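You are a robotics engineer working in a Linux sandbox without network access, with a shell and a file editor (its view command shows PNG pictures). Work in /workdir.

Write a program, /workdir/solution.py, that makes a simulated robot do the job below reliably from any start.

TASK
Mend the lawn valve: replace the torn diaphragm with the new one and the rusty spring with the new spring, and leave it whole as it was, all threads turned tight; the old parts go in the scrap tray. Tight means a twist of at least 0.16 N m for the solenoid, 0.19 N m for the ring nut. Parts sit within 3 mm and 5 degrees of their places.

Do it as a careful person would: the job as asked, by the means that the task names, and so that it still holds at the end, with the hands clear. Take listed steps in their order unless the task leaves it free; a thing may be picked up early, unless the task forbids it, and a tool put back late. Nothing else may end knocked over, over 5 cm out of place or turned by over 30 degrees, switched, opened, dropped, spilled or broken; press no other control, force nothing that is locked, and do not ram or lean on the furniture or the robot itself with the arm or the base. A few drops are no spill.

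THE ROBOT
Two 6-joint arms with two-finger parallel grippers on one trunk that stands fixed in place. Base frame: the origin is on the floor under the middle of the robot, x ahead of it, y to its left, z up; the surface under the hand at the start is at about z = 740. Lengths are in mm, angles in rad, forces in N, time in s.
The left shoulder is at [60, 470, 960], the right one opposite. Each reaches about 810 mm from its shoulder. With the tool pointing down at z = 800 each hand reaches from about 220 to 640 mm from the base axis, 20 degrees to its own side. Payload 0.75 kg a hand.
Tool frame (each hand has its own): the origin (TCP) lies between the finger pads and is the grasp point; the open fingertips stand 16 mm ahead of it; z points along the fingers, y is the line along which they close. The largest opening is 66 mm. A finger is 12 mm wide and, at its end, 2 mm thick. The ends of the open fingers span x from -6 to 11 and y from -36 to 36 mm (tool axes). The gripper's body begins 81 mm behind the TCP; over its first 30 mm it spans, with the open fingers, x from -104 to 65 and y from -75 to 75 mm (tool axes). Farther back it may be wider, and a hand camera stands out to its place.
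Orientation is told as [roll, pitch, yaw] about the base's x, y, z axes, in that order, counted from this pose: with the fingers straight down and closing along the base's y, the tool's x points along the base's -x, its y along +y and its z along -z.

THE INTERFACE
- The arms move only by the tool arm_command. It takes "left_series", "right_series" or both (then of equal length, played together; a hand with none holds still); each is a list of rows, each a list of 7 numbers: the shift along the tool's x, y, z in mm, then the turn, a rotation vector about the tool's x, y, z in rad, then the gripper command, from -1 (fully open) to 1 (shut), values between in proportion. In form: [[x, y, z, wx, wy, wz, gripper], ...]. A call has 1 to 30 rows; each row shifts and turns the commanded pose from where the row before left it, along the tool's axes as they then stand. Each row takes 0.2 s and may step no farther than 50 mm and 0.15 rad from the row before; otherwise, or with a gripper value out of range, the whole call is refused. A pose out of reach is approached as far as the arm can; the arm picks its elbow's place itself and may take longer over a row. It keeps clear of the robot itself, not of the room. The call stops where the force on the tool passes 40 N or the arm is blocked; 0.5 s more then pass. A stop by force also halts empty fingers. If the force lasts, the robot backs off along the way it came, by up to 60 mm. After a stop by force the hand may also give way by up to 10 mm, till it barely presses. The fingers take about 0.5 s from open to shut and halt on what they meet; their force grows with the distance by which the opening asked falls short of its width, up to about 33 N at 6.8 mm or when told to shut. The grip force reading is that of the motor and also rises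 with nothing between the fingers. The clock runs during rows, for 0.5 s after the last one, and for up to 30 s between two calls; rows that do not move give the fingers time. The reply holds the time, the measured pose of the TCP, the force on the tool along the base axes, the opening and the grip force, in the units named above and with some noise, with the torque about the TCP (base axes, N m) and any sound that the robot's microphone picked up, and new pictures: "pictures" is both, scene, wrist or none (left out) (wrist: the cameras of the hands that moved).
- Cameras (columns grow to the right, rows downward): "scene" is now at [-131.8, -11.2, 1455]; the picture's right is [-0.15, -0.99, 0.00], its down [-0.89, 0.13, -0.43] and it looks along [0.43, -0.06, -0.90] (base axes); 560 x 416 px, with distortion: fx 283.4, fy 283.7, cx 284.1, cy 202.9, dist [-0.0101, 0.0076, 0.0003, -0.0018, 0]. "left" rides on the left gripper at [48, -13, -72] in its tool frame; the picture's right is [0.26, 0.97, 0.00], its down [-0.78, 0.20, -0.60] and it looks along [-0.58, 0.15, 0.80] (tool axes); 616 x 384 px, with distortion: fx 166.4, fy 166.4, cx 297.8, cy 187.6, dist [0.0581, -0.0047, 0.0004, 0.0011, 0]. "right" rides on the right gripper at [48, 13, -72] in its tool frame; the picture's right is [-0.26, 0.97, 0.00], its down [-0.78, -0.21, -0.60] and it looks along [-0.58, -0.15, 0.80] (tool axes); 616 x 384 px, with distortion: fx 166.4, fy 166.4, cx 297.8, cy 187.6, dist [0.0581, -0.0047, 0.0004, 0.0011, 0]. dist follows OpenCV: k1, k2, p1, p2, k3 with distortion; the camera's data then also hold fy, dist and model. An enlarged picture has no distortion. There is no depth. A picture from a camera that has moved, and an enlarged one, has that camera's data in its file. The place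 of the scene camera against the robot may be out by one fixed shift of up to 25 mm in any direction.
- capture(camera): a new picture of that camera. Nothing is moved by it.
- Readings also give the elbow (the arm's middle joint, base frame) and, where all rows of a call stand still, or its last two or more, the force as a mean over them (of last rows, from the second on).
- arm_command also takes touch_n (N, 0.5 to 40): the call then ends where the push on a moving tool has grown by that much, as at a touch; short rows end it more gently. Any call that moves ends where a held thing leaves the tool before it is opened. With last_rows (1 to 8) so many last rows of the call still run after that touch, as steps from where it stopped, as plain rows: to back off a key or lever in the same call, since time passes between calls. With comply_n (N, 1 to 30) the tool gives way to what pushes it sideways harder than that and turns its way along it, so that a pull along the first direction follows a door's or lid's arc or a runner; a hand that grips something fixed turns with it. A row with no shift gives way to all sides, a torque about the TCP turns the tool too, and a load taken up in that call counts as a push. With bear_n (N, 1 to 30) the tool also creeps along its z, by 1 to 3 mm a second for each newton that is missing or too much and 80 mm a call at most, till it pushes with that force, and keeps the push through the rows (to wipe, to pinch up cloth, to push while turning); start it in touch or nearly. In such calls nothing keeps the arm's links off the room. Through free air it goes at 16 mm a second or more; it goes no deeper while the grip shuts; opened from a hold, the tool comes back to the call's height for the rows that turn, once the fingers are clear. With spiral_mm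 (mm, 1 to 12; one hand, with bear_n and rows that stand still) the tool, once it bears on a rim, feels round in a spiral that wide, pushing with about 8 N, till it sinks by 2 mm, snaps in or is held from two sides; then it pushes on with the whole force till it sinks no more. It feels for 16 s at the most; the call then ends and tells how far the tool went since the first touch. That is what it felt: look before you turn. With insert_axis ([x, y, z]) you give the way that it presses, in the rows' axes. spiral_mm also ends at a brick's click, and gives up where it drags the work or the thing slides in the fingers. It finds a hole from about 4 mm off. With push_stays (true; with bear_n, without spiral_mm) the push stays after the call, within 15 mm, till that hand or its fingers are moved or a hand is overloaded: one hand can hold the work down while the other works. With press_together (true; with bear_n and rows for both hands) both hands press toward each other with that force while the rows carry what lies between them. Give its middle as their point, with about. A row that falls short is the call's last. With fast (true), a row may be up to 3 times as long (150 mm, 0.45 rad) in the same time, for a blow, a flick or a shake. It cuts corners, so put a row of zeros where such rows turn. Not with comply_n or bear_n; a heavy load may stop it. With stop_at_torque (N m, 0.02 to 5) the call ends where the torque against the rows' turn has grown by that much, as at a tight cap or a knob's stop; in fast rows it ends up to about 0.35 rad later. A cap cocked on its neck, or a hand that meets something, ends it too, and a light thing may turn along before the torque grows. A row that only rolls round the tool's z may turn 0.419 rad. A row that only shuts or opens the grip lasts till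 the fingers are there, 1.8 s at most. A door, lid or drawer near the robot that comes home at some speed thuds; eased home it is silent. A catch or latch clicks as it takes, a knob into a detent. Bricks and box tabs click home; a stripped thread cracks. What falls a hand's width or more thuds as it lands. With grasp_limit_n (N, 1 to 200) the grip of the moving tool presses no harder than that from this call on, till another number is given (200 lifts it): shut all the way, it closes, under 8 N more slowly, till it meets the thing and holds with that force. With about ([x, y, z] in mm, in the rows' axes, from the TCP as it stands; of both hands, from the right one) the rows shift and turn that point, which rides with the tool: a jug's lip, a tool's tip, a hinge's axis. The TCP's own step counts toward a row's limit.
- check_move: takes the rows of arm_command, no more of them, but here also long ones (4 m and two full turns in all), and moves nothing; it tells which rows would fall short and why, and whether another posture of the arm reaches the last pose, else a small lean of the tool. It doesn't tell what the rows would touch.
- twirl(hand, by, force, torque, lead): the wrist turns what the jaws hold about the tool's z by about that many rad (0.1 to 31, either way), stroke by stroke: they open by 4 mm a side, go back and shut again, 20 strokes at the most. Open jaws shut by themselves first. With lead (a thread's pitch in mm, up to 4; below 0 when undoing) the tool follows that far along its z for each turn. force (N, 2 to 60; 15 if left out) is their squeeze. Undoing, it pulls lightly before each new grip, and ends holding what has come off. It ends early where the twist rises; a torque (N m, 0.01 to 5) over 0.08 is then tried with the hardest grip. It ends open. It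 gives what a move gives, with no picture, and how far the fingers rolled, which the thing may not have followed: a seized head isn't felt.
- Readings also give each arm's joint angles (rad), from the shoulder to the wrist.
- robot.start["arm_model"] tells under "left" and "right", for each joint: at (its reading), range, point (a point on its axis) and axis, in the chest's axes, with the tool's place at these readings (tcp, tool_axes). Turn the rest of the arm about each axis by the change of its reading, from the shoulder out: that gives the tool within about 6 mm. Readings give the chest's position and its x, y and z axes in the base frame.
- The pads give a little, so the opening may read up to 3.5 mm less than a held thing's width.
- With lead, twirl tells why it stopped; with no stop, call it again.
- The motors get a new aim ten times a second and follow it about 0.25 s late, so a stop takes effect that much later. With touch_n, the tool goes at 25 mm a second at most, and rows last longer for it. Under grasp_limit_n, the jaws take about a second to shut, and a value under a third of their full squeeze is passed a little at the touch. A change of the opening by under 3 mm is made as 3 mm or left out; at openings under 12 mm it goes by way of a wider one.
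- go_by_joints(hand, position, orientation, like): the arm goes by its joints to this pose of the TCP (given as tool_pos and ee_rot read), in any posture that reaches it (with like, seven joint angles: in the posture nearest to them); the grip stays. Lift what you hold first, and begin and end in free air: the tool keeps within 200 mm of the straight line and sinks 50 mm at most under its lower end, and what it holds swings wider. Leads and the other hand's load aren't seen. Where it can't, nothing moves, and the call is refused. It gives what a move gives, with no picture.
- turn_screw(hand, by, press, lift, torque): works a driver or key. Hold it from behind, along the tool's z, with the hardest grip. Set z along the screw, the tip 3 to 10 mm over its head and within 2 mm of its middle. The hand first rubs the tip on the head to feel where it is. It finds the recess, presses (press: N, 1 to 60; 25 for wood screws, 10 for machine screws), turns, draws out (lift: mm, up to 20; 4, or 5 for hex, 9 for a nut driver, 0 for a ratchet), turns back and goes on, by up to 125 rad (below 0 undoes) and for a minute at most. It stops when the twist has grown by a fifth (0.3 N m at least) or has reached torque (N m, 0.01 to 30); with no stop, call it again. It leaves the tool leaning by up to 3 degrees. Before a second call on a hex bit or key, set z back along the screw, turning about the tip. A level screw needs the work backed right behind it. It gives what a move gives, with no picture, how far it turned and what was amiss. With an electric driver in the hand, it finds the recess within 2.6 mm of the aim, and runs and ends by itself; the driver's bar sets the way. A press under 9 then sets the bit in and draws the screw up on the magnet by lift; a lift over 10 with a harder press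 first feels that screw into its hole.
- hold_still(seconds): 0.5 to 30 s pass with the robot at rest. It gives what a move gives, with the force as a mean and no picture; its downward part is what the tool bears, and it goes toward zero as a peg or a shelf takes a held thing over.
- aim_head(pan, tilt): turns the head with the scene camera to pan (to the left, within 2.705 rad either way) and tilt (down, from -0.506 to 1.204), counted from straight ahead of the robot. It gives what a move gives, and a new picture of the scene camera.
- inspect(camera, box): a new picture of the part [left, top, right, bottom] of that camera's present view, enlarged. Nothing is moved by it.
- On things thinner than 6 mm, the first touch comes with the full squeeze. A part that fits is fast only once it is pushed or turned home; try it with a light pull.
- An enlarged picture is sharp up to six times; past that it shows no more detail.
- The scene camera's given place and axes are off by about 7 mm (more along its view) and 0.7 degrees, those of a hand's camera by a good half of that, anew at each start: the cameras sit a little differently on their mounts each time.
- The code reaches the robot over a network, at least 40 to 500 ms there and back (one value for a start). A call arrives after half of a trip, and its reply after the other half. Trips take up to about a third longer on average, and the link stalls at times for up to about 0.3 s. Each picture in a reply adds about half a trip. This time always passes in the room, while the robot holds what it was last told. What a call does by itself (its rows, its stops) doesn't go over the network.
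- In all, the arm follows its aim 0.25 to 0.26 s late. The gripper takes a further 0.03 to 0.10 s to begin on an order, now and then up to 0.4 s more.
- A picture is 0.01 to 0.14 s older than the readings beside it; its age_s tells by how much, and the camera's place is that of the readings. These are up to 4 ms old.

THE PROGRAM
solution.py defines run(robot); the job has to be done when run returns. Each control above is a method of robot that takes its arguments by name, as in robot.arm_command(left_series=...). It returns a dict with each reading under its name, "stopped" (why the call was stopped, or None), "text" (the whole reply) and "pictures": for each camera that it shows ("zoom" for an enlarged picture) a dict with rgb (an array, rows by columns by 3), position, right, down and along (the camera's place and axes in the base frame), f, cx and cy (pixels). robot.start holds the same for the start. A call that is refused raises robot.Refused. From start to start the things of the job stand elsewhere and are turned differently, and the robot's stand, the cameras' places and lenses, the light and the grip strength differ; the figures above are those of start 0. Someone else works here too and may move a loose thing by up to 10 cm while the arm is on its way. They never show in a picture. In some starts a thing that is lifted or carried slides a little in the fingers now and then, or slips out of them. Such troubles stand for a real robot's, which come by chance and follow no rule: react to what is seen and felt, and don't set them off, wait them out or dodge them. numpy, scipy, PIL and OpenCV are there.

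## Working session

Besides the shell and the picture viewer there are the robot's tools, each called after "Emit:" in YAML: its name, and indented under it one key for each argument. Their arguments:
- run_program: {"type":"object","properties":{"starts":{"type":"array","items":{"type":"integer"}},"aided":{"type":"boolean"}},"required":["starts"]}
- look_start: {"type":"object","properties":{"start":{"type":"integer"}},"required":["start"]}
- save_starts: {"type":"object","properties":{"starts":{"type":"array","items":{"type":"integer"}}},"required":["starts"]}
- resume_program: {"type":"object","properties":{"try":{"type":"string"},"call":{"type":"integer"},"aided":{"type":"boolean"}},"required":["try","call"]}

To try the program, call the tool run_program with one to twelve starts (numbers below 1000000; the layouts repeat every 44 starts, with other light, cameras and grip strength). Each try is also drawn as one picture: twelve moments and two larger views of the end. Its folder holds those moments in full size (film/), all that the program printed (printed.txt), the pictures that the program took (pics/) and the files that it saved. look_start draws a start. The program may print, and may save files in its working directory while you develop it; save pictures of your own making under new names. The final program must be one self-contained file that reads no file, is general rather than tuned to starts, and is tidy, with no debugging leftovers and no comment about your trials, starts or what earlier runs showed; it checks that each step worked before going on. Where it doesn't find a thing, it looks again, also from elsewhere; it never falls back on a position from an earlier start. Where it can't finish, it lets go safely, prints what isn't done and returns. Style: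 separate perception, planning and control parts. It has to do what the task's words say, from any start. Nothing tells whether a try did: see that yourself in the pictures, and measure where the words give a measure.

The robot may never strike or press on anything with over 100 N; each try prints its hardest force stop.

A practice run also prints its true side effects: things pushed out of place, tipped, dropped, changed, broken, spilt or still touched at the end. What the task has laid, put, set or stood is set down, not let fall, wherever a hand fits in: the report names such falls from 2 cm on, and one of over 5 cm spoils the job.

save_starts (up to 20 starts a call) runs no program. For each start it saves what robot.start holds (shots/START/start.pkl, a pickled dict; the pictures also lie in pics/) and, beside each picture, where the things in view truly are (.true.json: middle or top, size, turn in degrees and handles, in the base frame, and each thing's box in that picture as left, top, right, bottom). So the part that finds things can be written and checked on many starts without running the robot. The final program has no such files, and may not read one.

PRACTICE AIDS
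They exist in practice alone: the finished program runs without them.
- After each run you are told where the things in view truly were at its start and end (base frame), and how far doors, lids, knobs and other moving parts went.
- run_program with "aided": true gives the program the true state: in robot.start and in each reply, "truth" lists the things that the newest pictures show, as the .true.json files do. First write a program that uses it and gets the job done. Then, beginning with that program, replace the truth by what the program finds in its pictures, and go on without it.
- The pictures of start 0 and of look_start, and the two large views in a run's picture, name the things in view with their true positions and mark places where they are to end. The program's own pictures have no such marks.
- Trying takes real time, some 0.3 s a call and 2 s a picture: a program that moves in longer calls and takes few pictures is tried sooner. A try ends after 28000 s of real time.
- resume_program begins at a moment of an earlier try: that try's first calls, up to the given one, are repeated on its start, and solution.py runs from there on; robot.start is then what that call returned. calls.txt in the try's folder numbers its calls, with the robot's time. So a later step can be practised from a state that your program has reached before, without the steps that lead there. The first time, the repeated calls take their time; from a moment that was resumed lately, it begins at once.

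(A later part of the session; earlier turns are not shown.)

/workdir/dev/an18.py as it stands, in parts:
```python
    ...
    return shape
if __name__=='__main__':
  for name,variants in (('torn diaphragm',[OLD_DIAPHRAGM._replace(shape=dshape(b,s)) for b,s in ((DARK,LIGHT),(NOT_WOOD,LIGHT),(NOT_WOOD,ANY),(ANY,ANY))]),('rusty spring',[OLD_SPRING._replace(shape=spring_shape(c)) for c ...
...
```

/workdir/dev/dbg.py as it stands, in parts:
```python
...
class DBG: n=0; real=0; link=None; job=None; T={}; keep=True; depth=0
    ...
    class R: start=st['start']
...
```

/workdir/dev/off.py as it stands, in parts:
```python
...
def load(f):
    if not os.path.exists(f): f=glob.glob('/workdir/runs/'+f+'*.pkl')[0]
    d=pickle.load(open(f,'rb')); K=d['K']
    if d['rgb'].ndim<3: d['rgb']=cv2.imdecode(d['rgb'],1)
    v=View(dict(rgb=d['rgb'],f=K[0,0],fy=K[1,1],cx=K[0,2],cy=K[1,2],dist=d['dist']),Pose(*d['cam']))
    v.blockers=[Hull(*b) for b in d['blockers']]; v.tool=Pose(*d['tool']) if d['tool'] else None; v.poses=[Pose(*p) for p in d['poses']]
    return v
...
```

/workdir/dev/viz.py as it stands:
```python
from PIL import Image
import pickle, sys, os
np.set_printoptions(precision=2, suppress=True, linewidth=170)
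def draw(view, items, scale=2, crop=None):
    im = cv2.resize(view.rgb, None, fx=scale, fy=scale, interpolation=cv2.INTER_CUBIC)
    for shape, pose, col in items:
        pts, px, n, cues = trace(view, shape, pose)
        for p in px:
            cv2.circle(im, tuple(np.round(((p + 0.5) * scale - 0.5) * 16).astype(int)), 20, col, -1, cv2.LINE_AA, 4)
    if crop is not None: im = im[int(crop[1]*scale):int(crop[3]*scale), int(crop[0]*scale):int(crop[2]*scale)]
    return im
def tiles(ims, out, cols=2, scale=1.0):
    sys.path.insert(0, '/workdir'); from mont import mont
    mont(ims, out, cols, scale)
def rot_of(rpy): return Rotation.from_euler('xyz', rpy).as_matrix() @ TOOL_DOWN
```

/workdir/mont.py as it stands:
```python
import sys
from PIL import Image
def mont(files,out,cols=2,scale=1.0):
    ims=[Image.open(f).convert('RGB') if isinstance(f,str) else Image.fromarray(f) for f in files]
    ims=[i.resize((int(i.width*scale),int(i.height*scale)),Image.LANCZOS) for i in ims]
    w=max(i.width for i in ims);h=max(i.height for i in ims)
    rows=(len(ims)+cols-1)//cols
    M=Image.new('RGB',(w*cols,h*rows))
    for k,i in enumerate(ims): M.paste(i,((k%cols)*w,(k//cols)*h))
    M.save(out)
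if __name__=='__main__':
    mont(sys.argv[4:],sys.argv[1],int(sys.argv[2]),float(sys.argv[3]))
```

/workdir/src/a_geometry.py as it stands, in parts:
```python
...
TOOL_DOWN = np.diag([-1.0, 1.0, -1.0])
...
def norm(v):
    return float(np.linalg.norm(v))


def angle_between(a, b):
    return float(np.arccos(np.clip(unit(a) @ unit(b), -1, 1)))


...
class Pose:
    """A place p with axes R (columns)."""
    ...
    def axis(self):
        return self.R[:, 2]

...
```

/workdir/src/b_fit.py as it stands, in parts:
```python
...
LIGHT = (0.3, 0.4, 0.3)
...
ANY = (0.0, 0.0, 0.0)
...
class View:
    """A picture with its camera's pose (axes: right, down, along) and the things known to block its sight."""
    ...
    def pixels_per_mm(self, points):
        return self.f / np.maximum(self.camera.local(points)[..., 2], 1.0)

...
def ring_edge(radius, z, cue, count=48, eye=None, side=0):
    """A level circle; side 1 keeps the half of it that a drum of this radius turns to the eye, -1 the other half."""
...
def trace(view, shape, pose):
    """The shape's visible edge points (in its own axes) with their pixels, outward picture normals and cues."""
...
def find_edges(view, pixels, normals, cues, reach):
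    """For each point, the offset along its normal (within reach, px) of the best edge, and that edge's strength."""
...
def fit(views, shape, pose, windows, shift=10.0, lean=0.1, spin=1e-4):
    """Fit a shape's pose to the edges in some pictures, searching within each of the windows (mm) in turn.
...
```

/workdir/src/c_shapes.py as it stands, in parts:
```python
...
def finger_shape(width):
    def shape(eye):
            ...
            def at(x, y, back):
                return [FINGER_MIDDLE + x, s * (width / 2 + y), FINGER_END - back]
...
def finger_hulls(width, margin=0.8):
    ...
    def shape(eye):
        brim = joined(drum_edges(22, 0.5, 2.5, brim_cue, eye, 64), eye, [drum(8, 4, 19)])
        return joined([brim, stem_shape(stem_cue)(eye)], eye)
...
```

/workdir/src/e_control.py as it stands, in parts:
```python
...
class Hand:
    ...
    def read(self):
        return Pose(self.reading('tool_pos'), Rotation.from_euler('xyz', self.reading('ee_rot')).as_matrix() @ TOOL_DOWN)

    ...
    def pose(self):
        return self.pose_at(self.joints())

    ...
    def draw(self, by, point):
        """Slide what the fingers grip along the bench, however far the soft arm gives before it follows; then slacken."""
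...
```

Emit:
resume_program:
  try: "033_start29"
  call: 93
  aided: true

```text
start 29: the program ran to its end; ended at 110 s after 1 calls; force stops 0; side effects: sv nut is still touched; picture: runs/037_start29/film.png
truly, at the start (base frame, mm): lawn valve body middle [462.0, 27.0, 775.0], turned -81.0 degrees; new diaphragm middle [460.0, 309.0, 758.0], turned -12.0 degrees; new spring middle [372.0, 393.0, 751.0], turned -10.0 degrees; valve bonnet middle [462.0, 27.0, 823.0], turned -81.0 degrees; solenoid middle [462.0, 27.0, 856.0], turned -81.0 degrees; ring nut middle [462.0, 27.0, 810.0], turned -81.0 degrees; scrap top [499.0, -333.0, 744.0], turned -75.0 degrees; diffuser middle [360.0, -150.0, 752.0], turned -79.0 degrees; scrap tray middle [499.0, -333.0, 754.0], turned -75.0 degrees; diffuser middle [560.0, -470.0, 752.0], turned -4.0 degrees
truly, at the end (base frame, mm): lawn valve body middle [422.0, 57.0, 775.0], turned -86.0 degrees; new diaphragm middle [460.0, 309.0, 758.0], turned -12.0 degrees; new spring middle [372.0, 393.0, 751.0], turned -10.0 degrees; valve bonnet middle [422.0, 57.0, 823.0], turned -86.0 degrees; solenoid middle [422.0, 57.0, 856.0], turned -86.0 degrees; ring nut middle [422.0, 57.0, 810.0], turned -86.0 degrees; scrap top [499.0, -333.0, 744.0], turned -75.0 degrees; diffuser middle [360.0, -150.0, 752.0], turned -79.0 degrees; valve spares board middle [509.0, 371.0, 744.0], turned -87.0 degrees; leaflet middle [808.0, 22.0, 873.0], turned -93.0 degrees; scrap tray middle [499.0, -333.0, 754.0], turned -75.0 degrees; diffuser middle [560.0, -470.0, 752.0], turned -4.0 degrees; carbon mini cartridge middle [680.0, -510.0, 783.0], turned 10.0 degrees
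[454.4, 55.4, 815.6] [15.3, -11.8, 0.8] [0.853, 0.937, 0.0, 0.892, -0.126, 1.293, -2.726] [('lawn valve body', [422.0, 57.0, 775.0], -86.0)]
```

Emit:
resume_program:
  try: "033_start29"
  call: 92
  aided: true

```text
start 29: the program ran to its end; ended at 107 s after 1 calls; force stops 0; side effects: none; picture: runs/038_start29/film.png
truly, at the start (base frame, mm): lawn valve body middle [462.0, 27.0, 775.0], turned -81.0 degrees; new diaphragm middle [460.0, 309.0, 758.0], turned -12.0 degrees; new spring middle [372.0, 393.0, 751.0], turned -10.0 degrees; valve bonnet middle [462.0, 27.0, 823.0], turned -81.0 degrees; solenoid middle [462.0, 27.0, 856.0], turned -81.0 degrees; ring nut middle [462.0, 27.0, 810.0], turned -81.0 degrees; scrap top [499.0, -333.0, 744.0], turned -75.0 degrees; diffuser middle [360.0, -150.0, 752.0], turned -79.0 degrees; scrap tray middle [499.0, -333.0, 754.0], turned -75.0 degrees; diffuser middle [560.0, -470.0, 752.0], turned -4.0 degrees
truly, at the end (base frame, mm): lawn valve body middle [437.0, 53.0, 775.0], turned -81.0 degrees; new diaphragm middle [460.0, 309.0, 758.0], turned -12.0 degrees; new spring middle [372.0, 393.0, 751.0], turned -10.0 degrees; valve bonnet middle [437.0, 52.0, 823.0], turned -81.0 degrees; solenoid middle [437.0, 52.0, 856.0], turned -81.0 degrees; ring nut middle [437.0, 53.0, 810.0], turned -80.0 degrees; scrap top [499.0, -333.0, 744.0], turned -75.0 degrees; diffuser middle [360.0, -150.0, 752.0], turned -79.0 degrees; valve spares board middle [509.0, 371.0, 744.0], turned -87.0 degrees; scrap tray middle [499.0, -333.0, 754.0], turned -75.0 degrees; leaflet middle [808.0, 22.0, 873.0], turned -93.0 degrees; diffuser middle [560.0, -470.0, 752.0], turned -4.0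 degrees; carbon mini cartridge middle [680.0, -510.0, 783.0], turned 10.0 degrees
[440.1, 47.3, 818.7] [1.6, -1.3, 1.6] [0.88, 0.934, 0.0, 0.883, -0.119, 1.323, 0.918] [('lawn valve body', [437.0, 53.0, 775.0], -81.0)]
```

```bash
cd /workdir && ls runs/038_start29 runs/038_start29/film && python3 mont.py /tmp/m.png 2 1.1 runs/036_start29/p.png runs/038_start29/p.png runs/037_start29/p.png runs/034_start29/p124.png
```

```text
runs/038_start29:
calls.txt
film
film.png
p.png
pics
printed.txt
solution.py

runs/038_start29/film:
00_105s.png
01_105s.png
02_105s.png
03_105s.png
04_105s.png
05_105s.png
06_107s.png
07_107s.png
08_107s.png
09_107s.png
10_107s.png
11_107s.png
```

View /tmp/m.png

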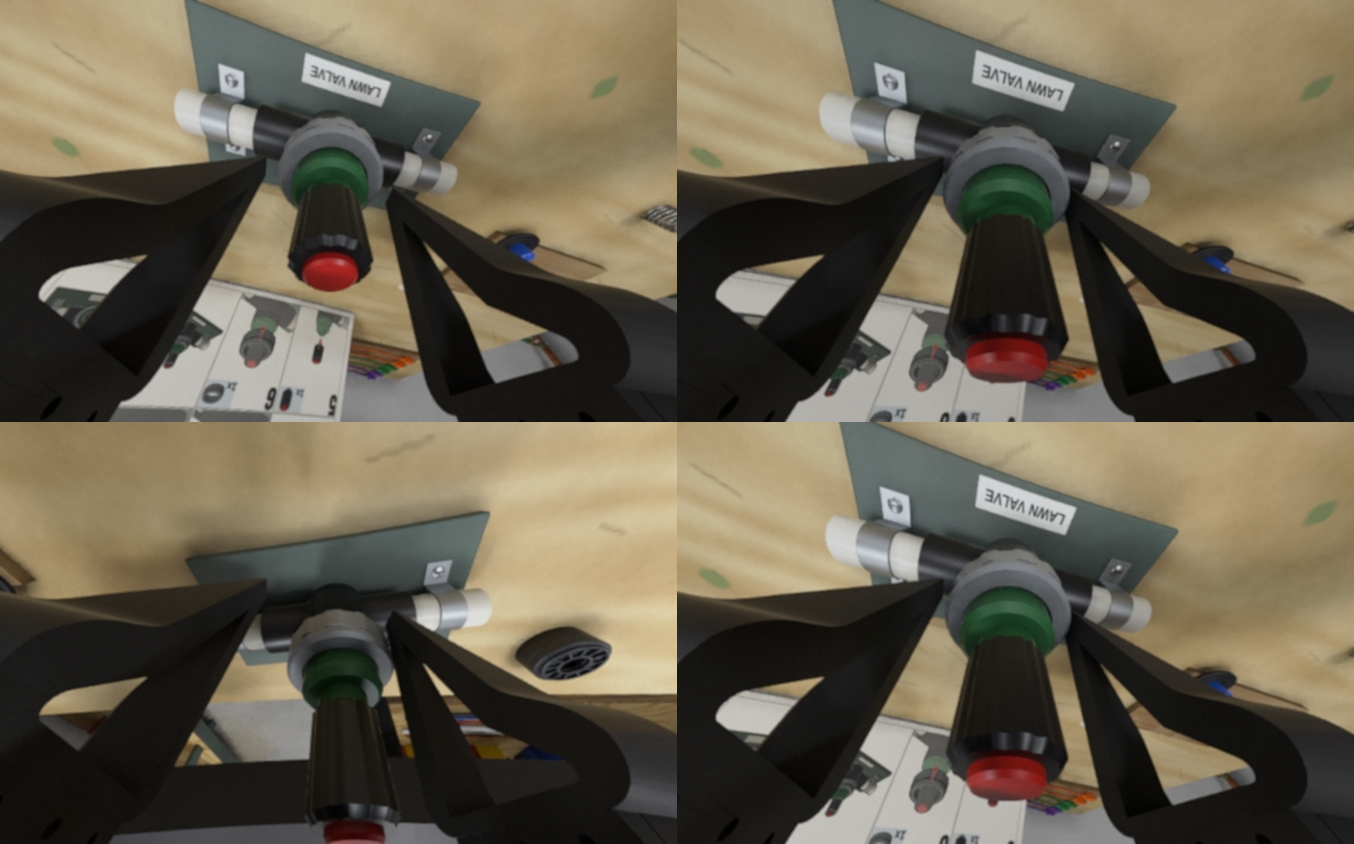

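```bash
cd /workdir && ls runs/038_start29/pics runs/034_start29/pics | head -20; cat > dev/an20.py <<'EOF'
exec(open('/workdir/dev/off.py').read())
import json
st=pickle.load(open('/workdir/runs/033_start29/stash_3.pkl','rb')); mount=Pose(*st['hands'][0]['mount']); pic=st['start']['pictures']['left']
ims=[]
for f in ('036_start29/p.png','038_start29/p.png','034_start29/p124.png','034_start29/p132.png'):
    p=dict(pic); p['rgb']=np.array(Image.open('/workdir/runs/'+f).convert('RGB')); v=View(p,mount)
    v.blockers=finger_hulls(66)
    z=11+5+(21 if '036' in f else 0)
    g=Pose([0,0,z],TOOL_DOWN)
    r=fit([v],bonnet_shape,g,(5,3,1.5,0.8),5,0.1)
    print(f,'foot',r.pose.p,'nut mid',r.pose.at([0,0,6]),'axis',np.degrees(r.pose.axis[:2]),r.share,r.count)
    v.blockers=[]; ff=fit([v],finger_shape(66),Pose([0,0,0]),(2,1,0.6),5,0.007,0.007); print('   fingers',ff.pose.p,ff.share)
    ims.append(draw(v,[(bonnet_shape,r.pose,(255,0,255)),(finger_shape(66),Pose([0,0,0]),(0,255,255)),(lambda e:ring_edge(30,16,ANY,72),r.pose,(255,255,0))],2.5,(180,70,440,350)))
tiles(ims,'/tmp/m.png',2,0.9)
EOF
python3 dev/an20.py
```

```text
runs/034_start29/pics:
101_zoom.json
101_zoom.png
103_left.json
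103_left.png
107_left.json
107_left.png
108_zoom.json
108_zoom.png
110_left.json
110_left.png
111_zoom.json
111_zoom.png
113_left.json
113_left.png
116_left.json
116_left.png
118_left.json
118_left.png
120_left.json
036_start29/p.png foot [-0.22  0.21 37.79] nut mid [-0.43  0.23 31.8 ] axis [-2.09  0.17] 0.9035087719298246 114
   fingers [-0.1  -0.19 -0.13] 0.9
038_start29/p.png foot [ 0.13 -0.99 16.16] nut mid [-0.04 -0.94 10.16] axis [-1.65  0.53] 0.7105263157894737 114
   fingers [-0.02 -0.11 -0.37] 0.7875
034_start29/p124.png foot [-0.41  0.21 16.82] nut mid [-0.55  0.17 10.82] axis [-1.3  -0.35] 0.8157894736842105 114
   fingers [-0.04 -0.14 -0.36] 0.7625
034_start29/p132.png foot [-0.87 -0.66 17.25] nut mid [-0.93 -0.61 11.25] axis [-0.6   0.48] 0.8859649122807017 114
   fingers [ 0.   -0.15 -0.94] 0.65
```

View /tmp/m.png

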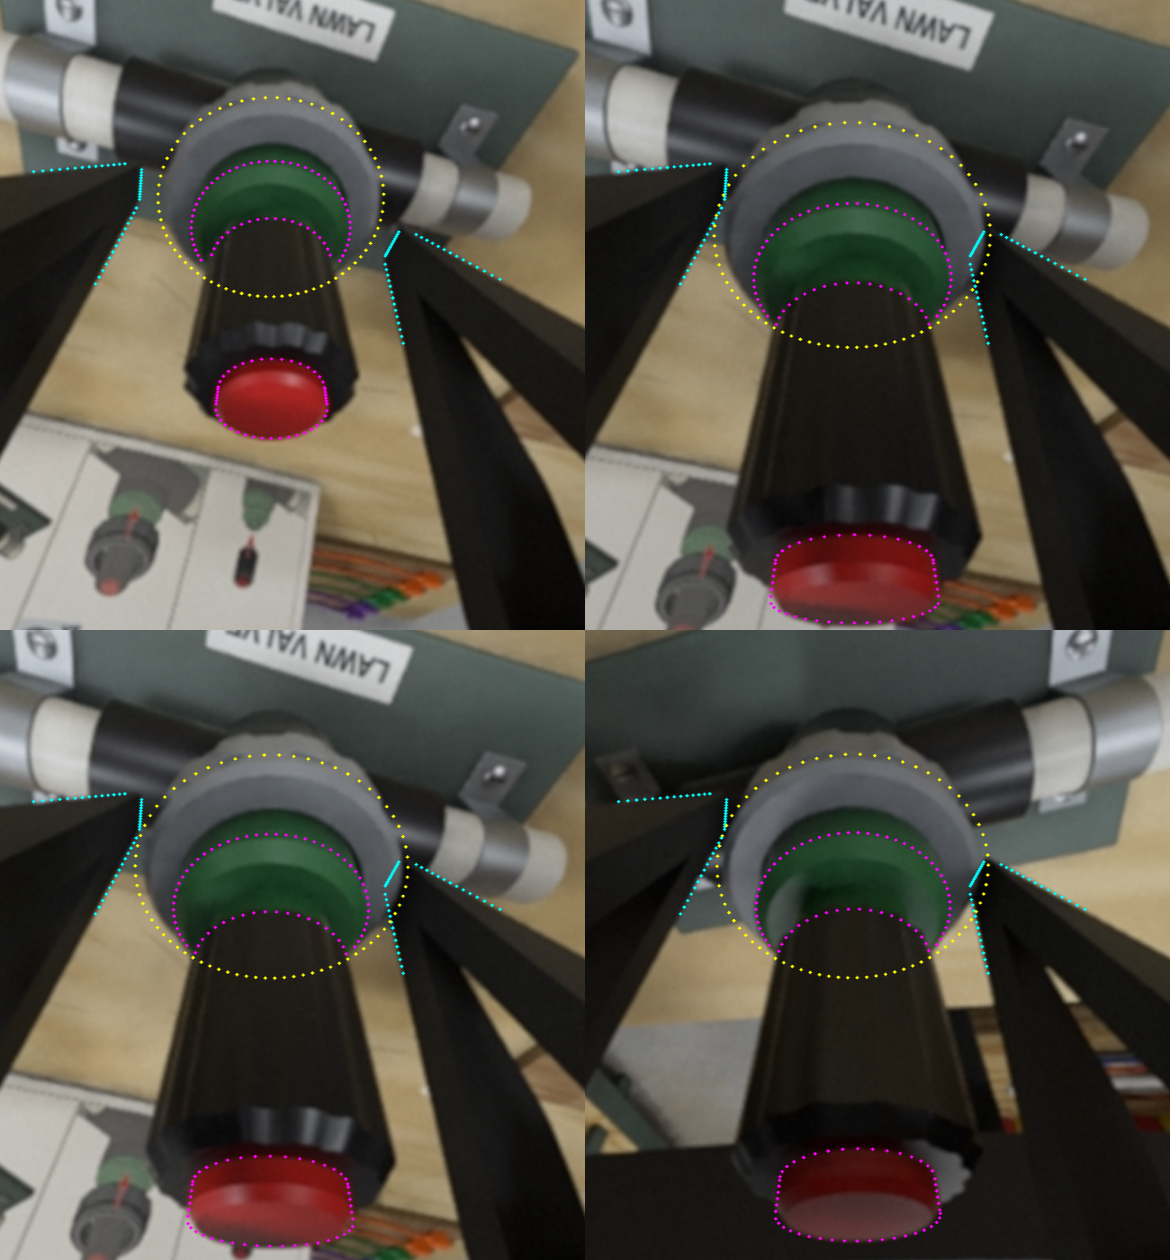

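```bash
cd /workdir && grep -v "fit_part" runs/033_start30/log.txt | cut -c1-200 | sed -n 1,40p; ls runs/033_start*/z_*plate*.pkl runs/033_start*/z_*whole*.pkl | wc -l; ls runs/018_start0/; sed -n 1,30p dev/e11.py
```

```text
[   0    0] #### step 0 find the valve
[   4    7] whole [509.  129.2 727.4] tilt [ 0.1 -0.5] share 1.00 T[488, 124, 775] y-32.0 t0
[   4    7] > introduce left 
[   8   12]  whole [494.4 118.1 740.7] tilt [-0.5 -1.8] share 1.00 T[488, 124, 775] y-32.0 t0
[  14   19] > introduce right 
[  19   30]  whole [491.1 132.4 742.3] tilt [ 1.2 -0.4] share 1.00 T[488, 124, 775] y-32.0 t0
[  25   37] === stash 1 at call 25
[  25   37] #### step 1 find the spares and the scrap tray
[  25   37] > find_tray
[  25   37]  > lookouts 
[  30   44] > lookouts 
[  35   47] > lookouts 
[  41   50] === stash 2 at call 41
[  41   50] #### step 2 bring the valve within easy reach
[  43   57] plate [486.1 120.9 740.9] d [-1.4  0.7] yaw 150.3 share 0.71 94 T[488, 124, 775] y-32.0 t0
[  48   62] plate [486.6 125.3 740.5] d [-0.5  3.3] yaw 150.2 share 0.72 94 T[488, 124, 775] y-32.0 t0
[  48   62] plate [486.  127.6 740.5] d [-1.2  5.6] yaw 149.3 share 0.89 91 T[488, 124, 775] y-32.0 t0
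[  48   62] TROUBLE in sight_worker the solenoid is not where it belongs
[  53   72] plate [485.9 125.2 740.9] d [-0.2  4.3] yaw 149.9 share 0.80 95 T[488, 124, 775] y-32.0 t0
[  58   77] plate [486.6 126.6 740.2] d [-0.9  4.1] yaw 150.2 share 0.72 92 T[488, 124, 775] y-32.0 t0
[  58   77] plate [486.4 128.7 740.2] d [-1.2  6.3] yaw 149.3 share 0.89 91 T[488, 124, 775] y-32.0 t0
[  58   77] TROUBLE in sight_worker the solenoid is not where it belongs
[  63   87] plate [486.7 127.  740.9] d [0.9 1.9] yaw 150.1 share 0.73 93 T[488, 124, 775] y-32.0 t0
[  68   92] plate [489.5 126.5 740.1] d [1.7 3.9] yaw 150.1 share 0.65 92 T[488, 124, 775] y-32.0 t0
[  68   92] plate [488.9 128.2 740.1] d [1.  5.6] yaw 149.2 share 0.85 92 T[488, 124, 775] y-32.0 t0
[  68   92] TROUBLE in sight_worker the solenoid is not where it belongs
[  73  102] plate [490.1 126.9 740.9] d [ 3.4 -0.1] yaw 150.0 share 0.68 92 T[488, 124, 775] y-32.0 t0
[  78  107] plate [489.7 126.6 740.3] d [1.7 4. ] yaw 150.1 share 0.69 93 T[488, 124, 775] y-32.0 t0
[  78  107] plate [489.2 128.4 740.3] d [1.3 5.8] yaw 149.2 share 0.85 91 T[488, 124, 775] y-32.0 t0
[  78  107] TROUBLE in sight_worker the solenoid is not where it belongs
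[  83  117] plate [490.5 127.5 740.9] d [0.4 0.6] yaw 149.8 share 0.73 93 T[488, 124, 775] y-32.0 t0
[  88  122] plate [488.8 126.4 740. ] d [0.7 3.9] yaw 150.2 share 0.65 92 T[488, 124, 775] y-32.0 t0
[  88  122] plate [488.6 128.3 740. ] d [0.5 5.8] yaw 149.2 share 0.84 91 T[488, 124, 775] y-32.0 t0
[  88  122] TROUBLE in sight_worker the solenoid is not where it belongs
[  88  122] Traceback (most recent call last):
  File "solution.py", line 1985, in play
    say('#### step',k,name); job.see_through(action,*args); snapshot(job,k+1)
                             ~~~~~~~~~~~~~~~^^^^^^^^^^^^^^
  File "solution.py", line 1863, in see_through
    if step(*arguments):
35
calls.txt
film
film.png
log.pkl
pics
printed.txt
solution.py
truth.pkl
z_003_scene.pkl
z_003_scene.png
z_004_tile.pkl
z_004_tile.png
z_005_tile.pkl
z_005_tile.png
z_006_tile.pkl
z_006_tile.png
z_009_right_valve.pkl
z_009_right_valve.png
z_011_tray.pkl
z_011_tray.png
z_015_left_valve.pkl
z_015_left_valve.png
z_017_dia_far.pkl
z_017_dia_far.png
z_019_dia_near.pkl
z_019_dia_near.png
z_022_spr_far.pkl
z_022_spr_far.png
z_024_spr_near.pkl
z_024_spr_near.png
def run(robot):
    link=Link(robot); DBG.link=link; hs={s:Hand(link,s) for s in ('left','right')}
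    T={}
    def note(r):
        for t in r.get('truth',[]): T[t['name']+(str(t['centre']) if t['name']=='diffuser' else '')]=t
    note(robot.start)
    for h in hs.values():
        P=np.array([300,h.chain.shoulder[1],1000]); h.move(Pose(P,h.down(P)),step=45); state(h)
    r=link.call('aim_head',pan=0,tilt=0.95); note(r); sv=View(r['pictures']['scene']); keep(sv,'scene')
    for y in (-360,20,400):
        r=link.call('inspect',camera='scene',box=box_around(sv,cube([390,y,740],200,1)+np.array([[s*40,0,0] for s in (-1,-1,-1,-1,1,1,1,1)]),0)); note(r); keep(View(r['pictures']['zoom']),'tile')
    _pk.dump(T,open('truth.pkl','wb'))
    t=T['lawn valve body']; V0=Pose([*t['centre'][:2],740],turn(UP*np.radians(t['yaw'])))
    for side in ('right','left'):
        h=hs[side]; V=V0; d=h.distance(V.p); over=h.chain.shoulder+(V.p-h.chain.shoulder)*min(1,560/d); over[2]=960
        h.move(Pose(over,h.down(over)),step=45); say('cal',side,h.calibrate(),h.mount.p,np.degrees(turn_vector(h.mount.R@h.nominal_mount.R.T)))
        V=see_valve(h,V,whole_valve,True,side+'_valve'); h.shift=V0.p-V.p; say('shift',h.shift,'dist',d)
        if side=='right':
            P=np.array(T['scrap']['top']); h.move(Pose(P+UP*200,h.down(P)),step=45); keep(h.look(),'tray')
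        else:
            for name in ('new diaphragm','new spring'):
                P=np.array(T[name]['centre']); h.move(Pose(P+UP*190,h.down(P)),step=45); keep(h.look(cube(P,130,10),2),name[4:7]+'_far')
                h.move(Pose(P+UP*60,h.down(P))); state(h,str(P)); keep(h.look(cube(P,30,12),2),name[4:7]+'_near'); h.move(Pose(P+UP*200,h.down(P)),step=45)
        P=np.array([300,h.chain.shoulder[1],1000]); h.move(Pose(P,h.down(P)),step=45)
```

```bash
cd /workdir && cat > dev/an21.py <<'EOF'
exec(open('/workdir/dev/off.py').read())
def hues(view,c=40):
    v=copy.copy(view); s=view.smooth; v.smooth=np.dstack([200*(s[...,2]-s[...,0])/(s.mean(2)+c)]*3); return v
def cued(shape,cue):
    def f(eye):
        e=shape(eye); return e._replace(cues=np.tile(cue,(len(e.cues),1)))
    return f
def resid(v,shape,P):
    pts,px,n,c=trace(v,shape,P); sc=v.pixels_per_mm(P.at(pts)); off,st=find_edges(v,px,n,c,(2.5*sc).clip(2.5,60)); return off/sc,st
if __name__=='__main__':
  fs=sorted(glob.glob('/workdir/runs/033_start*/z_*plate*.pkl')); fs=[f for f in fs if 'start30' not in f or int(f.split('z_')[1][:4])<50]+sorted(glob.glob('/workdir/runs/018_start*/z_*_valve.pkl'))
  ims=[]
  for f in fs:
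    v=load(f)
    if not v.poses: continue
    P=v.poses[0]; s=''; R=[]
    for vv,sh in ((v,plate_shape),(hues(v),cued(plate_shape,LIGHT)),(hues(v,80),cued(plate_shape,LIGHT))):
        r=fit([vv],sh,P,(5,3,1.5,1.5),20,0.1,0.1); off,st=resid(vv,sh,r.pose); R.append(r.pose)
        s+=' | %.2f med %.2f p80 %.2f st %2.0f d %s %s'%(r.share,np.median(abs(off)),np.percentile(abs(off),80),np.median(st),np.round(r.pose.p-R[0].p,1),np.round(np.degrees(r.pose.axis-R[0].axis)[:2],1))
    print(f[14:].replace('_start','/').replace('z_','')[:22],s)
EOF
python3 dev/an21.py
```

```text
033/0/0042_plate0.pkl  | 1.00 med 0.06 p80 0.13 st 29 d [0. 0. 0.] [0. 0.] | 1.00 med 0.10 p80 0.19 st 25 d [-0.4 -0.2 -1.8] [-0.9 -0.4] | 1.00 med 0.10 p80 0.20 st 20 d [-0.4 -0.2 -1.6] [-0.8 -0.4]
033/17/0073_plate0.pkl  | 1.00 med 0.03 p80 0.07 st 20 d [0. 0. 0.] [0. 0.] | 1.00 med 0.10 p80 0.20 st 22 d [ 0.4 -1.3 -1.2] [-0.2 -1.2] | 1.00 med 0.10 p80 0.20 st 16 d [ 0.3 -1.2 -1.1] [-0.2 -1. ]
033/17/0092_plate0.pkl  | 1.00 med 0.03 p80 0.09 st 20 d [0. 0. 0.] [0. 0.] | 0.97 med 0.10 p80 0.18 st 21 d [ 0.4 -1.8 -1.2] [-0.3 -1.6] | 0.97 med 0.08 p80 0.20 st 16 d [ 0.4 -1.3 -0.9] [-0.4 -1.1]
033/17/0520_plate0.pkl  | 1.00 med 0.04 p80 0.07 st 17 d [0. 0. 0.] [0. 0.] | 1.00 med 0.12 p80 0.28 st 20 d [ 0.3 -1.8 -1.3] [-0.2 -1.6] | 1.00 med 0.11 p80 0.28 st 15 d [ 0.3 -1.8 -1.1] [-0.3 -1.6]
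033/24/0076_plate0.pkl  | 1.00 med 0.02 p80 0.04 st 31 d [0. 0. 0.] [0. 0.] | 1.00 med 0.07 p80 0.10 st 25 d [ 0.6 -1.2 -1. ] [ 0.2 -1.1] | 0.98 med 0.07 p80 0.12 st 19 d [ 0.4  0.1 -0.6] [-0.1  0.1]
033/24/0089_plate0.pkl  | 1.00 med 0.03 p80 0.05 st 31 d [0. 0. 0.] [0. 0.] | 1.00 med 0.06 p80 0.17 st 25 d [ 0.4  0.1 -1. ] [0.2 0.2] | 1.00 med 0.07 p80 0.17 st 20 d [ 0.4  0.4 -0.9] [0.2 0.4]
033/24/0109_plate0.pkl  | 1.00 med 0.02 p80 0.04 st 32 d [0. 0. 0.] [0. 0.] | 1.00 med 0.07 p80 0.14 st 25 d [ 0.4 -0.1 -1.1] [ 0.3 -0.1] | 1.00 med 0.06 p80 0.14 st 20 d [ 0.4 -0.  -0.9] [ 0.3 -0.1]
033/24/0671_plate0.pkl  | 1.00 med 0.02 p80 0.04 st 30 d [0. 0. 0.] [0. 0.] | 1.00 med 0.07 p80 0.14 st 25 d [ 0.7 -1.6 -1. ] [ 0.2 -1.5] | 1.00 med 0.08 p80 0.15 st 20 d [ 0.6 -1.5 -0.9] [ 0.1 -1.4]
033/24/0698_plate0.pkl  | 1.00 med 0.02 p80 0.04 st 27 d [0. 0. 0.] [0. 0.] | 1.00 med 0.07 p80 0.12 st 24 d [ 0.6 -0.8 -1. ] [-0.  -0.8] | 1.00 med 0.08 p80 0.13 st 18 d [ 0.6 -0.7 -0.8] [-0.1 -0.7]
033/24/0708_plate0.pkl  | 1.00 med 0.02 p80 0.05 st 31 d [0. 0. 0.] [0. 0.] | 1.00 med 0.05 p80 0.13 st 25 d [ 0.4  0.1 -0.8] [-0.   0.1] | 1.00 med 0.06 p80 0.13 st 20 d [ 0.4  0.2 -0.7] [-0.1  0.1]
033/29/0054_plate0.pkl  | 1.00 med 0.05 p80 0.14 st 20 d [0. 0. 0.] [0. 0.] | 1.00 med 0.11 p80 0.19 st 23 d [ 0.6 -0.  -2.3] [0.9 0. ] | 0.99 med 0.12 p80 0.23 st 17 d [ 0.5 -0.  -2. ] [0.7 0. ]
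033/29/0112_plate0.pkl  | 0.24 med 0.80 p80 1.61 st  1 d [0. 0. 0.] [0. 0.] | 0.23 med 0.82 p80 1.64 st  2 d [-0.2 -6.3  6.3] [-14.   -3.3] | 0.07 med 1.42 p80 2.99 st  0 d [ 0.8 -6.5 -2.8] [-13.3  -3.2]
033/29/0148_plate0.pkl  | 1.00 med 0.04 p80 0.10 st 20 d [0. 0. 0.] [0. 0.] | 1.00 med 0.09 p80 0.18 st 23 d [ 0.4 -0.7 -1. ] [-0.2 -0.5] | 1.00 med 0.10 p80 0.19 st 17 d [ 0.3 -0.7 -1. ] [-0.1 -0.5]
033/29/0174_plate0.pkl  | 1.00 med 0.04 p80 0.09 st 19 d [0. 0. 0.] [0. 0.] | 1.00 med 0.08 p80 0.16 st 23 d [ 0.5  0.1 -0.7] [-0.2  0.2] | 1.00 med 0.09 p80 0.20 st 17 d [ 0.4  0.2 -0.5] [-0.2  0.3]
033/29/0616_plate0.pkl  | 1.00 med 0.03 p80 0.10 st 21 d [0. 0. 0.] [0. 0.] | 1.00 med 0.07 p80 0.14 st 24 d [ 0.3 -1.  -1.1] [-0.1 -0.9] | 1.00 med 0.07 p80 0.18 st 18 d [ 0.4 -0.3 -0.7] [-0.1 -0.2]
033/29/0637_plate0.pkl  | 1.00 med 0.04 p80 0.09 st 18 d [0. 0. 0.] [0. 0.] | 1.00 med 0.10 p80 0.19 st 22 d [ 0.5  0.3 -0.7] [-0.2  0.4] | 1.00 med 0.11 p80 0.22 st 16 d [ 0.5  1.1 -0.8] [0.3 1. ]
033/3/0059_plate0.pkl  | 1.00 med 0.02 p80 0.04 st 37 d [0. 0. 0.] [0. 0.] | 1.00 med 0.09 p80 0.15 st 26 d [ 0.3  0.1 -1.5] [0.7 0.3] | 1.00 med 0.10 p80 0.16 st 20 d [ 0.3  0.1 -1.3] [0.6 0.3]
033/3/0074_plate0.pkl  | 1.00 med 0.02 p80 0.03 st 41 d [0. 0. 0.] [0. 0.] | 1.00 med 0.06 p80 0.11 st 26 d [ 0.6 -0.7 -1. ] [ 0.1 -0.7] | 1.00 med 0.08 p80 0.12 st 21 d [ 0.5 -0.2 -0.8] [ 0.  -0.3]
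033/3/0080_plate0.pkl  | 1.00 med 0.02 p80 0.03 st 36 d [0. 0. 0.] [0. 0.] | 0.98 med 0.07 p80 0.15 st 25 d [ 0.3  0.1 -1.4] [0.7 0.4] | 1.00 med 0.07 p80 0.15 st 20 d [ 0.3  0.2 -1.2] [0.6 0.4]
033/3/0086_plate0.pkl  | 1.00 med 0.02 p80 0.03 st 35 d [0. 0. 0.] [0. 0.] | 1.00 med 0.07 p80 0.11 st 26 d [ 0.3  0.1 -1.5] [0.7 0.3] | 1.00 med 0.06 p80 0.12 st 20 d [ 0.3  0.1 -1.3] [0.6 0.3]
033/3/0104_plate0.pkl  | 1.00 med 0.02 p80 0.05 st 37 d [0. 0. 0.] [0. 0.] | 0.98 med 0.06 p80 0.13 st 26 d [ 0.3  0.1 -1.4] [0.6 0.4] | 1.00 med 0.05 p80 0.16 st 20 d [ 0.3  0.1 -1.2] [0.5 0.3]
033/3/0110_plate0.pkl  | 1.00 med 0.03 p80 0.04 st 36 d [0. 0. 0.] [0. 0.] | 0.97 med 0.08 p80 0.14 st 25 d [ 0.3 -0.1 -1.6] [0.8 0.1] | 0.97 med 0.09 p80 0.16 st 19 d [ 0.3 -0.1 -1.4] [0.7 0. ]
033/3/0152_plate0.pkl  | 1.00 med 0.02 p80 0.03 st 35 d [0. 0. 0.] [0. 0.] | 0.98 med 0.06 p80 0.15 st 24 d [ 0.9 -1.6 -0.9] [-0.1 -1.8] | 0.98 med 0.08 p80 0.17 st 19 d [ 0.9 -1.5 -0.8] [-0.1 -1.6]
033/30/0043_plate0.pkl  | 0.82 med 0.13 p80 0.87 st 24 d [0. 0. 0.] [0. 0.] | 1.00 med 0.11 p80 0.27 st 23 d [-0.2 -1.2 -3.4] [ 0.1 -2.7] | 0.99 med 0.13 p80 0.28 st 17 d [-0.2 -1.2 -3.1] [ 0.1 -2.7]
033/30/0048_plate0.pkl  | 0.86 med 0.14 p80 0.88 st 26 d [0. 0. 0.] [0. 0.] | 1.00 med 0.14 p80 0.30 st 24 d [-0.4 -1.1 -2.9] [-0.  -2.7] | 1.00 med 0.15 p80 0.31 st 18 d [-0.4 -1.1 -2.7] [-0.  -2.7]
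033/43/0042_plate0.pkl  | 1.00 med 0.05 p80 0.10 st 23 d [0. 0. 0.] [0. 0.] | 1.00 med 0.09 p80 0.18 st 25 d [ 0.3 -0.2 -1.7] [ 0.5 -0.3] | 1.00 med 0.10 p80 0.20 st 19 d [ 0.3 -0.2 -1.5] [ 0.5 -0.3]
033/43/0108_plate0.pkl  | 1.00 med 0.02 p80 0.05 st 22 d [0. 0. 0.] [0. 0.] | 1.00 med 0.09 p80 0.16 st 24 d [ 0.3 -0.1 -0.9] [ 0.3 -0.1] | 1.00 med 0.09 p80 0.16 st 18 d [ 0.3 -0.1 -0.8] [ 0.2 -0. ]
018/0/009_right_valve.  | 1.00 med 0.03 p80 0.07 st 33 d [0. 0. 0.] [0. 0.] | 1.00 med 0.06 p80 0.13 st 31 d [ 0.2  0.2 -1.5] [0.7 0.4] | 1.00 med 0.06 p80 0.13 st 24 d [ 0.2  0.2 -1.4] [0.6 0.3]
018/0/015_left_valve.p  | 0.95 med 0.04 p80 0.10 st 40 d [0. 0. 0.] [0. 0.] | 1.00 med 0.09 p80 0.23 st 32 d [ 0.2  0.3 -2.4] [1.4 1.1] | 1.00 med 0.07 p80 0.24 st 25 d [ 0.2  0.3 -2.2] [1.  0.9]
018/1/009_right_valve.  | 1.00 med 0.03 p80 0.08 st 36 d [0. 0. 0.] [0. 0.] | 1.00 med 0.04 p80 0.10 st 33 d [ 0.9  0.6 -2.6] [ 0.6 -0.2] | 1.00 med 0.04 p80 0.09 st 26 d [ 0.8  0.5 -2.3] [ 0.5 -0.2]
018/1/015_left_valve.p  | 1.00 med 0.03 p80 0.07 st 26 d [0. 0. 0.] [0. 0.] | 1.00 med 0.05 p80 0.10 st 30 d [ 0.6 -0.4 -1.7] [ 0.8 -0.6] | 1.00 med 0.05 p80 0.10 st 23 d [ 0.5 -0.4 -1.5] [ 0.7 -0.6]
018/11/009_right_valve  | 1.00 med 0.05 p80 0.11 st 39 d [0. 0. 0.] [0. 0.] | 1.00 med 0.05 p80 0.10 st 33 d [ 0.8  0.6 -2.6] [-0.1 -0.2] | 1.00 med 0.04 p80 0.08 st 27 d [ 0.7  0.6 -2.3] [-0.1 -0.2]
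018/11/015_left_valve.  | 1.00 med 0.04 p80 0.09 st 27 d [0. 0. 0.] [0. 0.] | 1.00 med 0.04 p80 0.09 st 28 d [ 0.2 -0.2 -1.4] [ 0.3 -0.4] | 1.00 med 0.04 p80 0.08 st 22 d [ 0.2 -0.2 -1.2] [ 0.3 -0.4]
018/16/009_right_valve  | 1.00 med 0.06 p80 0.13 st 32 d [0. 0. 0.] [0. 0.] | 1.00 med 0.07 p80 0.13 st 33 d [ 0.8  0.8 -2.2] [ 0.5 -0.1] | 1.00 med 0.06 p80 0.12 st 25 d [ 0.7  0.7 -2. ] [ 0.4 -0.1]
018/16/015_left_valve.  | 1.00 med 0.02 p80 0.08 st 27 d [0. 0. 0.] [0. 0.] | 1.00 med 0.05 p80 0.13 st 29 d [ 0.5 -0.3 -1.6] [ 0.7 -0.5] | 1.00 med 0.05 p80 0.12 st 23 d [ 0.5 -0.3 -1.4] [ 0.6 -0.5]
018/17/009_right_valve  | 1.00 med 0.05 p80 0.13 st 34 d [0. 0. 0.] [0. 0.] | 1.00 med 0.09 p80 0.16 st 29 d [ 1.8  1.5 -3.2] [ 0.6 -0.1] | 1.00 med 0.08 p80 0.16 st 22 d [ 1.7  1.4 -2.9] [ 0.5 -0.1]
018/17/015_left_valve.  | 1.00 med 0.06 p80 0.10 st 28 d [0. 0. 0.] [0. 0.] | 1.00 med 0.06 p80 0.14 st 28 d [ 0.5 -0.3 -1.8] [ 0.9 -0.1] | 0.99 med 0.05 p80 0.13 st 22 d [ 0.5 -0.3 -1.7] [ 0.8 -0.1]
018/23/009_right_valve  | 1.00 med 0.04 p80 0.09 st 36 d [0. 0. 0.] [0. 0.] | 1.00 med 0.05 p80 0.09 st 35 d [ 0.5  0.1 -2. ] [ 0.6 -0.1] | 1.00 med 0.04 p80 0.08 st 28 d [ 0.4  0.1 -1.7] [ 0.5 -0.1]
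018/23/015_left_valve.  | 0.97 med 0.05 p80 0.10 st 28 d [0. 0. 0.] [0. 0.] | 0.98 med 0.06 p80 0.11 st 29 d [ 0.5 -0.6  0.4] [ 3.2 -0.1] | 0.98 med 0.06 p80 0.11 st 23 d [ 0.5 -0.6  0.4] [ 2.8 -0. ]
018/24/009_right_valve  | 1.00 med 0.04 p80 0.08 st 38 d [0. 0. 0.] [0. 0.] | 1.00 med 0.07 p80 0.15 st 33 d [ 1.6  1.3 -2.7] [0.9 0.1] | 1.00 med 0.07 p80 0.14 st 25 d [ 1.4  1.2 -2.4] [0.7 0. ]
018/24/015_left_valve.  | 1.00 med 0.04 p80 0.08 st 31 d [0. 0. 0.] [0. 0.] | 1.00 med 0.05 p80 0.14 st 32 d [ 0.3  0.  -1.8] [0.6 0. ] | 1.00 med 0.05 p80 0.13 st 25 d [ 0.3  0.  -1.6] [0.5 0. ]
018/3/009_right_valve.  | 1.00 med 0.04 p80 0.09 st 33 d [0. 0. 0.] [0. 0.] | 1.00 med 0.06 p80 0.13 st 32 d [ 0.3  0.1 -1.9] [0.8 0.2] | 1.00 med 0.05 p80 0.11 st 25 d [ 0.2  0.1 -1.6] [0.7 0.1]
018/3/015_left_valve.p  | 1.00 med 0.03 p80 0.08 st 35 d [0. 0. 0.] [0. 0.] | 0.99 med 0.06 p80 0.14 st 31 d [-0.  -0.1 -3.6] [-2.6 -1. ] | 0.99 med 0.06 p80 0.12 st 25 d [-0.  -0.1 -3.2] [-2.3 -0.9]
018/30/009_right_valve  | 1.00 med 0.08 p80 0.16 st 29 d [0. 0. 0.] [0. 0.] | 0.98 med 0.11 p80 0.28 st 17 d [0.  1.3 0.4] [-0.2 -0. ] | 0.98 med 0.13 p80 0.24 st 14 d [-0.   1.1  0.2] [-0.2 -0. ]
018/30/015_left_valve.  | 1.00 med 0.05 p80 0.12 st 29 d [0. 0. 0.] [0. 0.] | 1.00 med 0.13 p80 0.33 st 29 d [ 0.1  0.1 -2.6] [-0.1  0.5] | 1.00 med 0.12 p80 0.29 st 23 d [ 0.1  0.1 -2.2] [-0.1  0.3]
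018/35/009_right_valve  | 1.00 med 0.06 p80 0.12 st 30 d [0. 0. 0.] [0. 0.] | 1.00 med 0.06 p80 0.13 st 33 d [ 0.  -0.3 -2.4] [-0.2 -0.6] | 1.00 med 0.05 p80 0.10 st 25 d [-0.  -0.3 -2. ] [-0.2 -0.6]
018/35/015_left_valve.  | 1.00 med 0.03 p80 0.06 st 20 d [0. 0. 0.] [0. 0.] | 0.99 med 0.08 p80 0.22 st 19 d [ 0.3 -0.9 -1.1] [ 0.5 -0.7] | 1.00 med 0.07 p80 0.18 st 14 d [ 0.4 -0.7 -1.1] [ 0.3 -0.3]
018/39/009_right_valve  | 1.00 med 0.06 p80 0.13 st 27 d [0. 0. 0.] [0. 0.] | 1.00 med 0.08 p80 0.15 st 30 d [ 0.5  0.5 -2.9] [-0.4 -0.1] | 1.00 med 0.07 p80 0.13 st 23 d [ 0.4  0.5 -2.5] [-0.4 -0.1]
018/39/015_left_valve.  | 0.79 med 0.12 p80 0.93 st 30 d [0. 0. 0.] [0. 0.] | 0.99 med 0.10 p80 0.43 st 30 d [ 0.3 -1.5 -3.1] [ 0.2 -3. ] | 0.91 med 0.09 p80 0.45 st 22 d [ 0.3 -1.3 -2.6] [ 0.1 -2.6]
018/5/009_right_valve.  | 1.00 med 0.03 p80 0.08 st 29 d [0. 0. 0.] [0. 0.] | 1.00 med 0.08 p80 0.19 st 31 d [ 1.3  1.2 -2.7] [ 0.8 -0.1] | 1.00 med 0.08 p80 0.19 st 24 d [ 1.2  1.1 -2.4] [ 0.7 -0.1]
018/5/015_left_valve.p  | 1.00 med 0.03 p80 0.09 st 35 d [0. 0. 0.] [0. 0.] | 1.00 med 0.06 p80 0.16 st 32 d [ 0.2 -0.1 -2. ] [0.7 0.1] | 1.00 med 0.05 p80 0.15 st 25 d [ 0.2 -0.1 -1.6] [0.6 0. ]
```

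```bash
cd /workdir && cat > dev/an22.py <<'EOF'
exec(open('/workdir/dev/an21.py').read().split("if __name__")[0])
fs=sorted(glob.glob('/workdir/runs/033_start*/z_*plate*.pkl')); fs=[f for f in fs if ('start30' not in f or int(f.split('z_')[1][:4])<60) and '0112' not in f]+sorted(glob.glob('/workdir/runs/018_start*/z_*_valve.pkl'))
def two(v,P):
    h=fit([hues(v)],cued(plate_shape,LIGHT),P,(5,3,1.5),20,0.1,0.1)
    return fit([v],plate_shape,h.pose,(0.7,0.5),20,0.1,0.1)._replace(share=h.share)
V={'raw':lambda v,P:fit([v],plate_shape,P,(5,3,1.5,1.5),20,0.1,0.1),'two':two}
for c in ((-1.3,0,1.3),(-1.5,0,1.8),(-1.5,0,2.1),(-1.8,0.6,1.5)): V[str(c)]=lambda v,P,c=c:fit([v],cued(plate_shape,c),P,(5,3,1.5,1.5),20,0.1,0.1)
D={k:[] for k in V}
for f in fs:
    v=load(f); P=v.poses[0]; R={k:g(v,P) for k,g in V.items()}
    if R['raw'].share>0.96:
        for k in V: D[k].append([norm(R[k].pose.p-R['raw'].pose.p),np.degrees(angle_between(R[k].pose.axis,R['raw'].pose.axis)),R[k].share])
    else: print(f[14:36],*['| %.2f %s %s'%(r.share,np.round(r.pose.p-R['raw'].pose.p,1),np.round(np.degrees(r.pose.axis-R['raw'].pose.axis)[:2],1)) for r in R.values()])
for k in V: a=np.array(D[k]); print(k,'mean',a.mean(0),'max',a.max(0),'min share',a[:,2].min())
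EOF
python3 dev/an22.py
```

```text
033_start30/z_0043_pla | 0.82 [0. 0. 0.] [0. 0.] | 1.00 [-0.  -1.2 -1.3] [ 0.6 -2.8] | 0.95 [-0.2 -1.2 -1.9] [ 0.3 -2.7] | 0.99 [-0.1 -1.6 -3. ] [ 0.3 -3.3] | 0.97 [-0.3 -1.6 -4.2] [-0.1 -3.4] | 0.98 [-0.1 -1.6 -3. ] [ 0.3 -3.3]
033_start30/z_0048_pla | 0.86 [0. 0. 0.] [0. 0.] | 1.00 [-0.  -1.3 -1.2] [ 0.6 -3. ] | 0.95 [-0.2 -1.2 -1.8] [ 0.2 -2.6] | 0.99 [-0.4 -1.4 -2.8] [-0.  -3.1] | 0.98 [-0.5 -1.3 -3.7] [-0.3 -3.2] | 0.99 [-0.5 -1.4 -2.8] [-0.1 -3.1]
033_start30/z_0058_pla | 0.86 [0. 0. 0.] [0. 0.] | 1.00 [-0.2 -1.5 -1.4] [ 0.5 -3.3] | 0.84 [-0.4 -0.6 -1.4] [-0.4 -0.7] | 0.97 [-0.7 -1.6 -3.2] [-0.1 -3. ] | 0.98 [-0.7 -1.6 -4.1] [-0.4 -3.5] | 0.98 [-0.6 -1.6 -3.2] [ 0.  -2.9]
018_start0/z_015_left_ | 0.95 [0. 0. 0.] [0. 0.] | 1.00 [-0.  0.  0.] [0. 0.] | 1.00 [ 0.2  0.1 -1.2] [0.1 0.3] | 0.99 [ 0.3  0.1 -2.3] [0.4 0.7] | 0.94 [ 0.6  0.3 -3.6] [2.9 1.4] | 0.99 [ 0.3  0.1 -2.3] [0.4 0.7]
018_start39/z_015_left | 0.79 [0. 0. 0.] [0. 0.] | 0.99 [ 0.3 -1.8 -2.2] [-0.2 -4.2] | 0.77 [-0.  -0.  -0.4] [ 0. -0.] | 1.00 [ 0.4 -2.2 -3.3] [-0.1 -5.1] | 1.00 [ 0.4 -2.3 -4. ] [-0.  -5.1] | 1.00 [ 0.4 -2.2 -3.3] [-0. -5.]
raw mean [0. 0. 1.] max [0. 0. 1.] min share 0.9692307692307692
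two mean [0.16 0.15 0.99] max [1.27 1.24 1.  ] min share 0.9491525423728814
(-1.3, 0, 1.3) mean [0.74 0.35 1.  ] max [2.15 1.22 1.  ] min share 1.0
(-1.5, 0, 1.8) mean [1.67 0.88 0.99] max [3.83 3.55 1.  ] min share 0.9555555555555556
(-1.5, 0, 2.1) mean [2.87 1.24 0.99] max [14.71  4.98  1.  ] min share 0.9615384615384616
(-1.8, 0.6, 1.5) mean [1.66 0.85 0.99] max [3.92 3.81 1.  ] min share 0.9333333333333333
```

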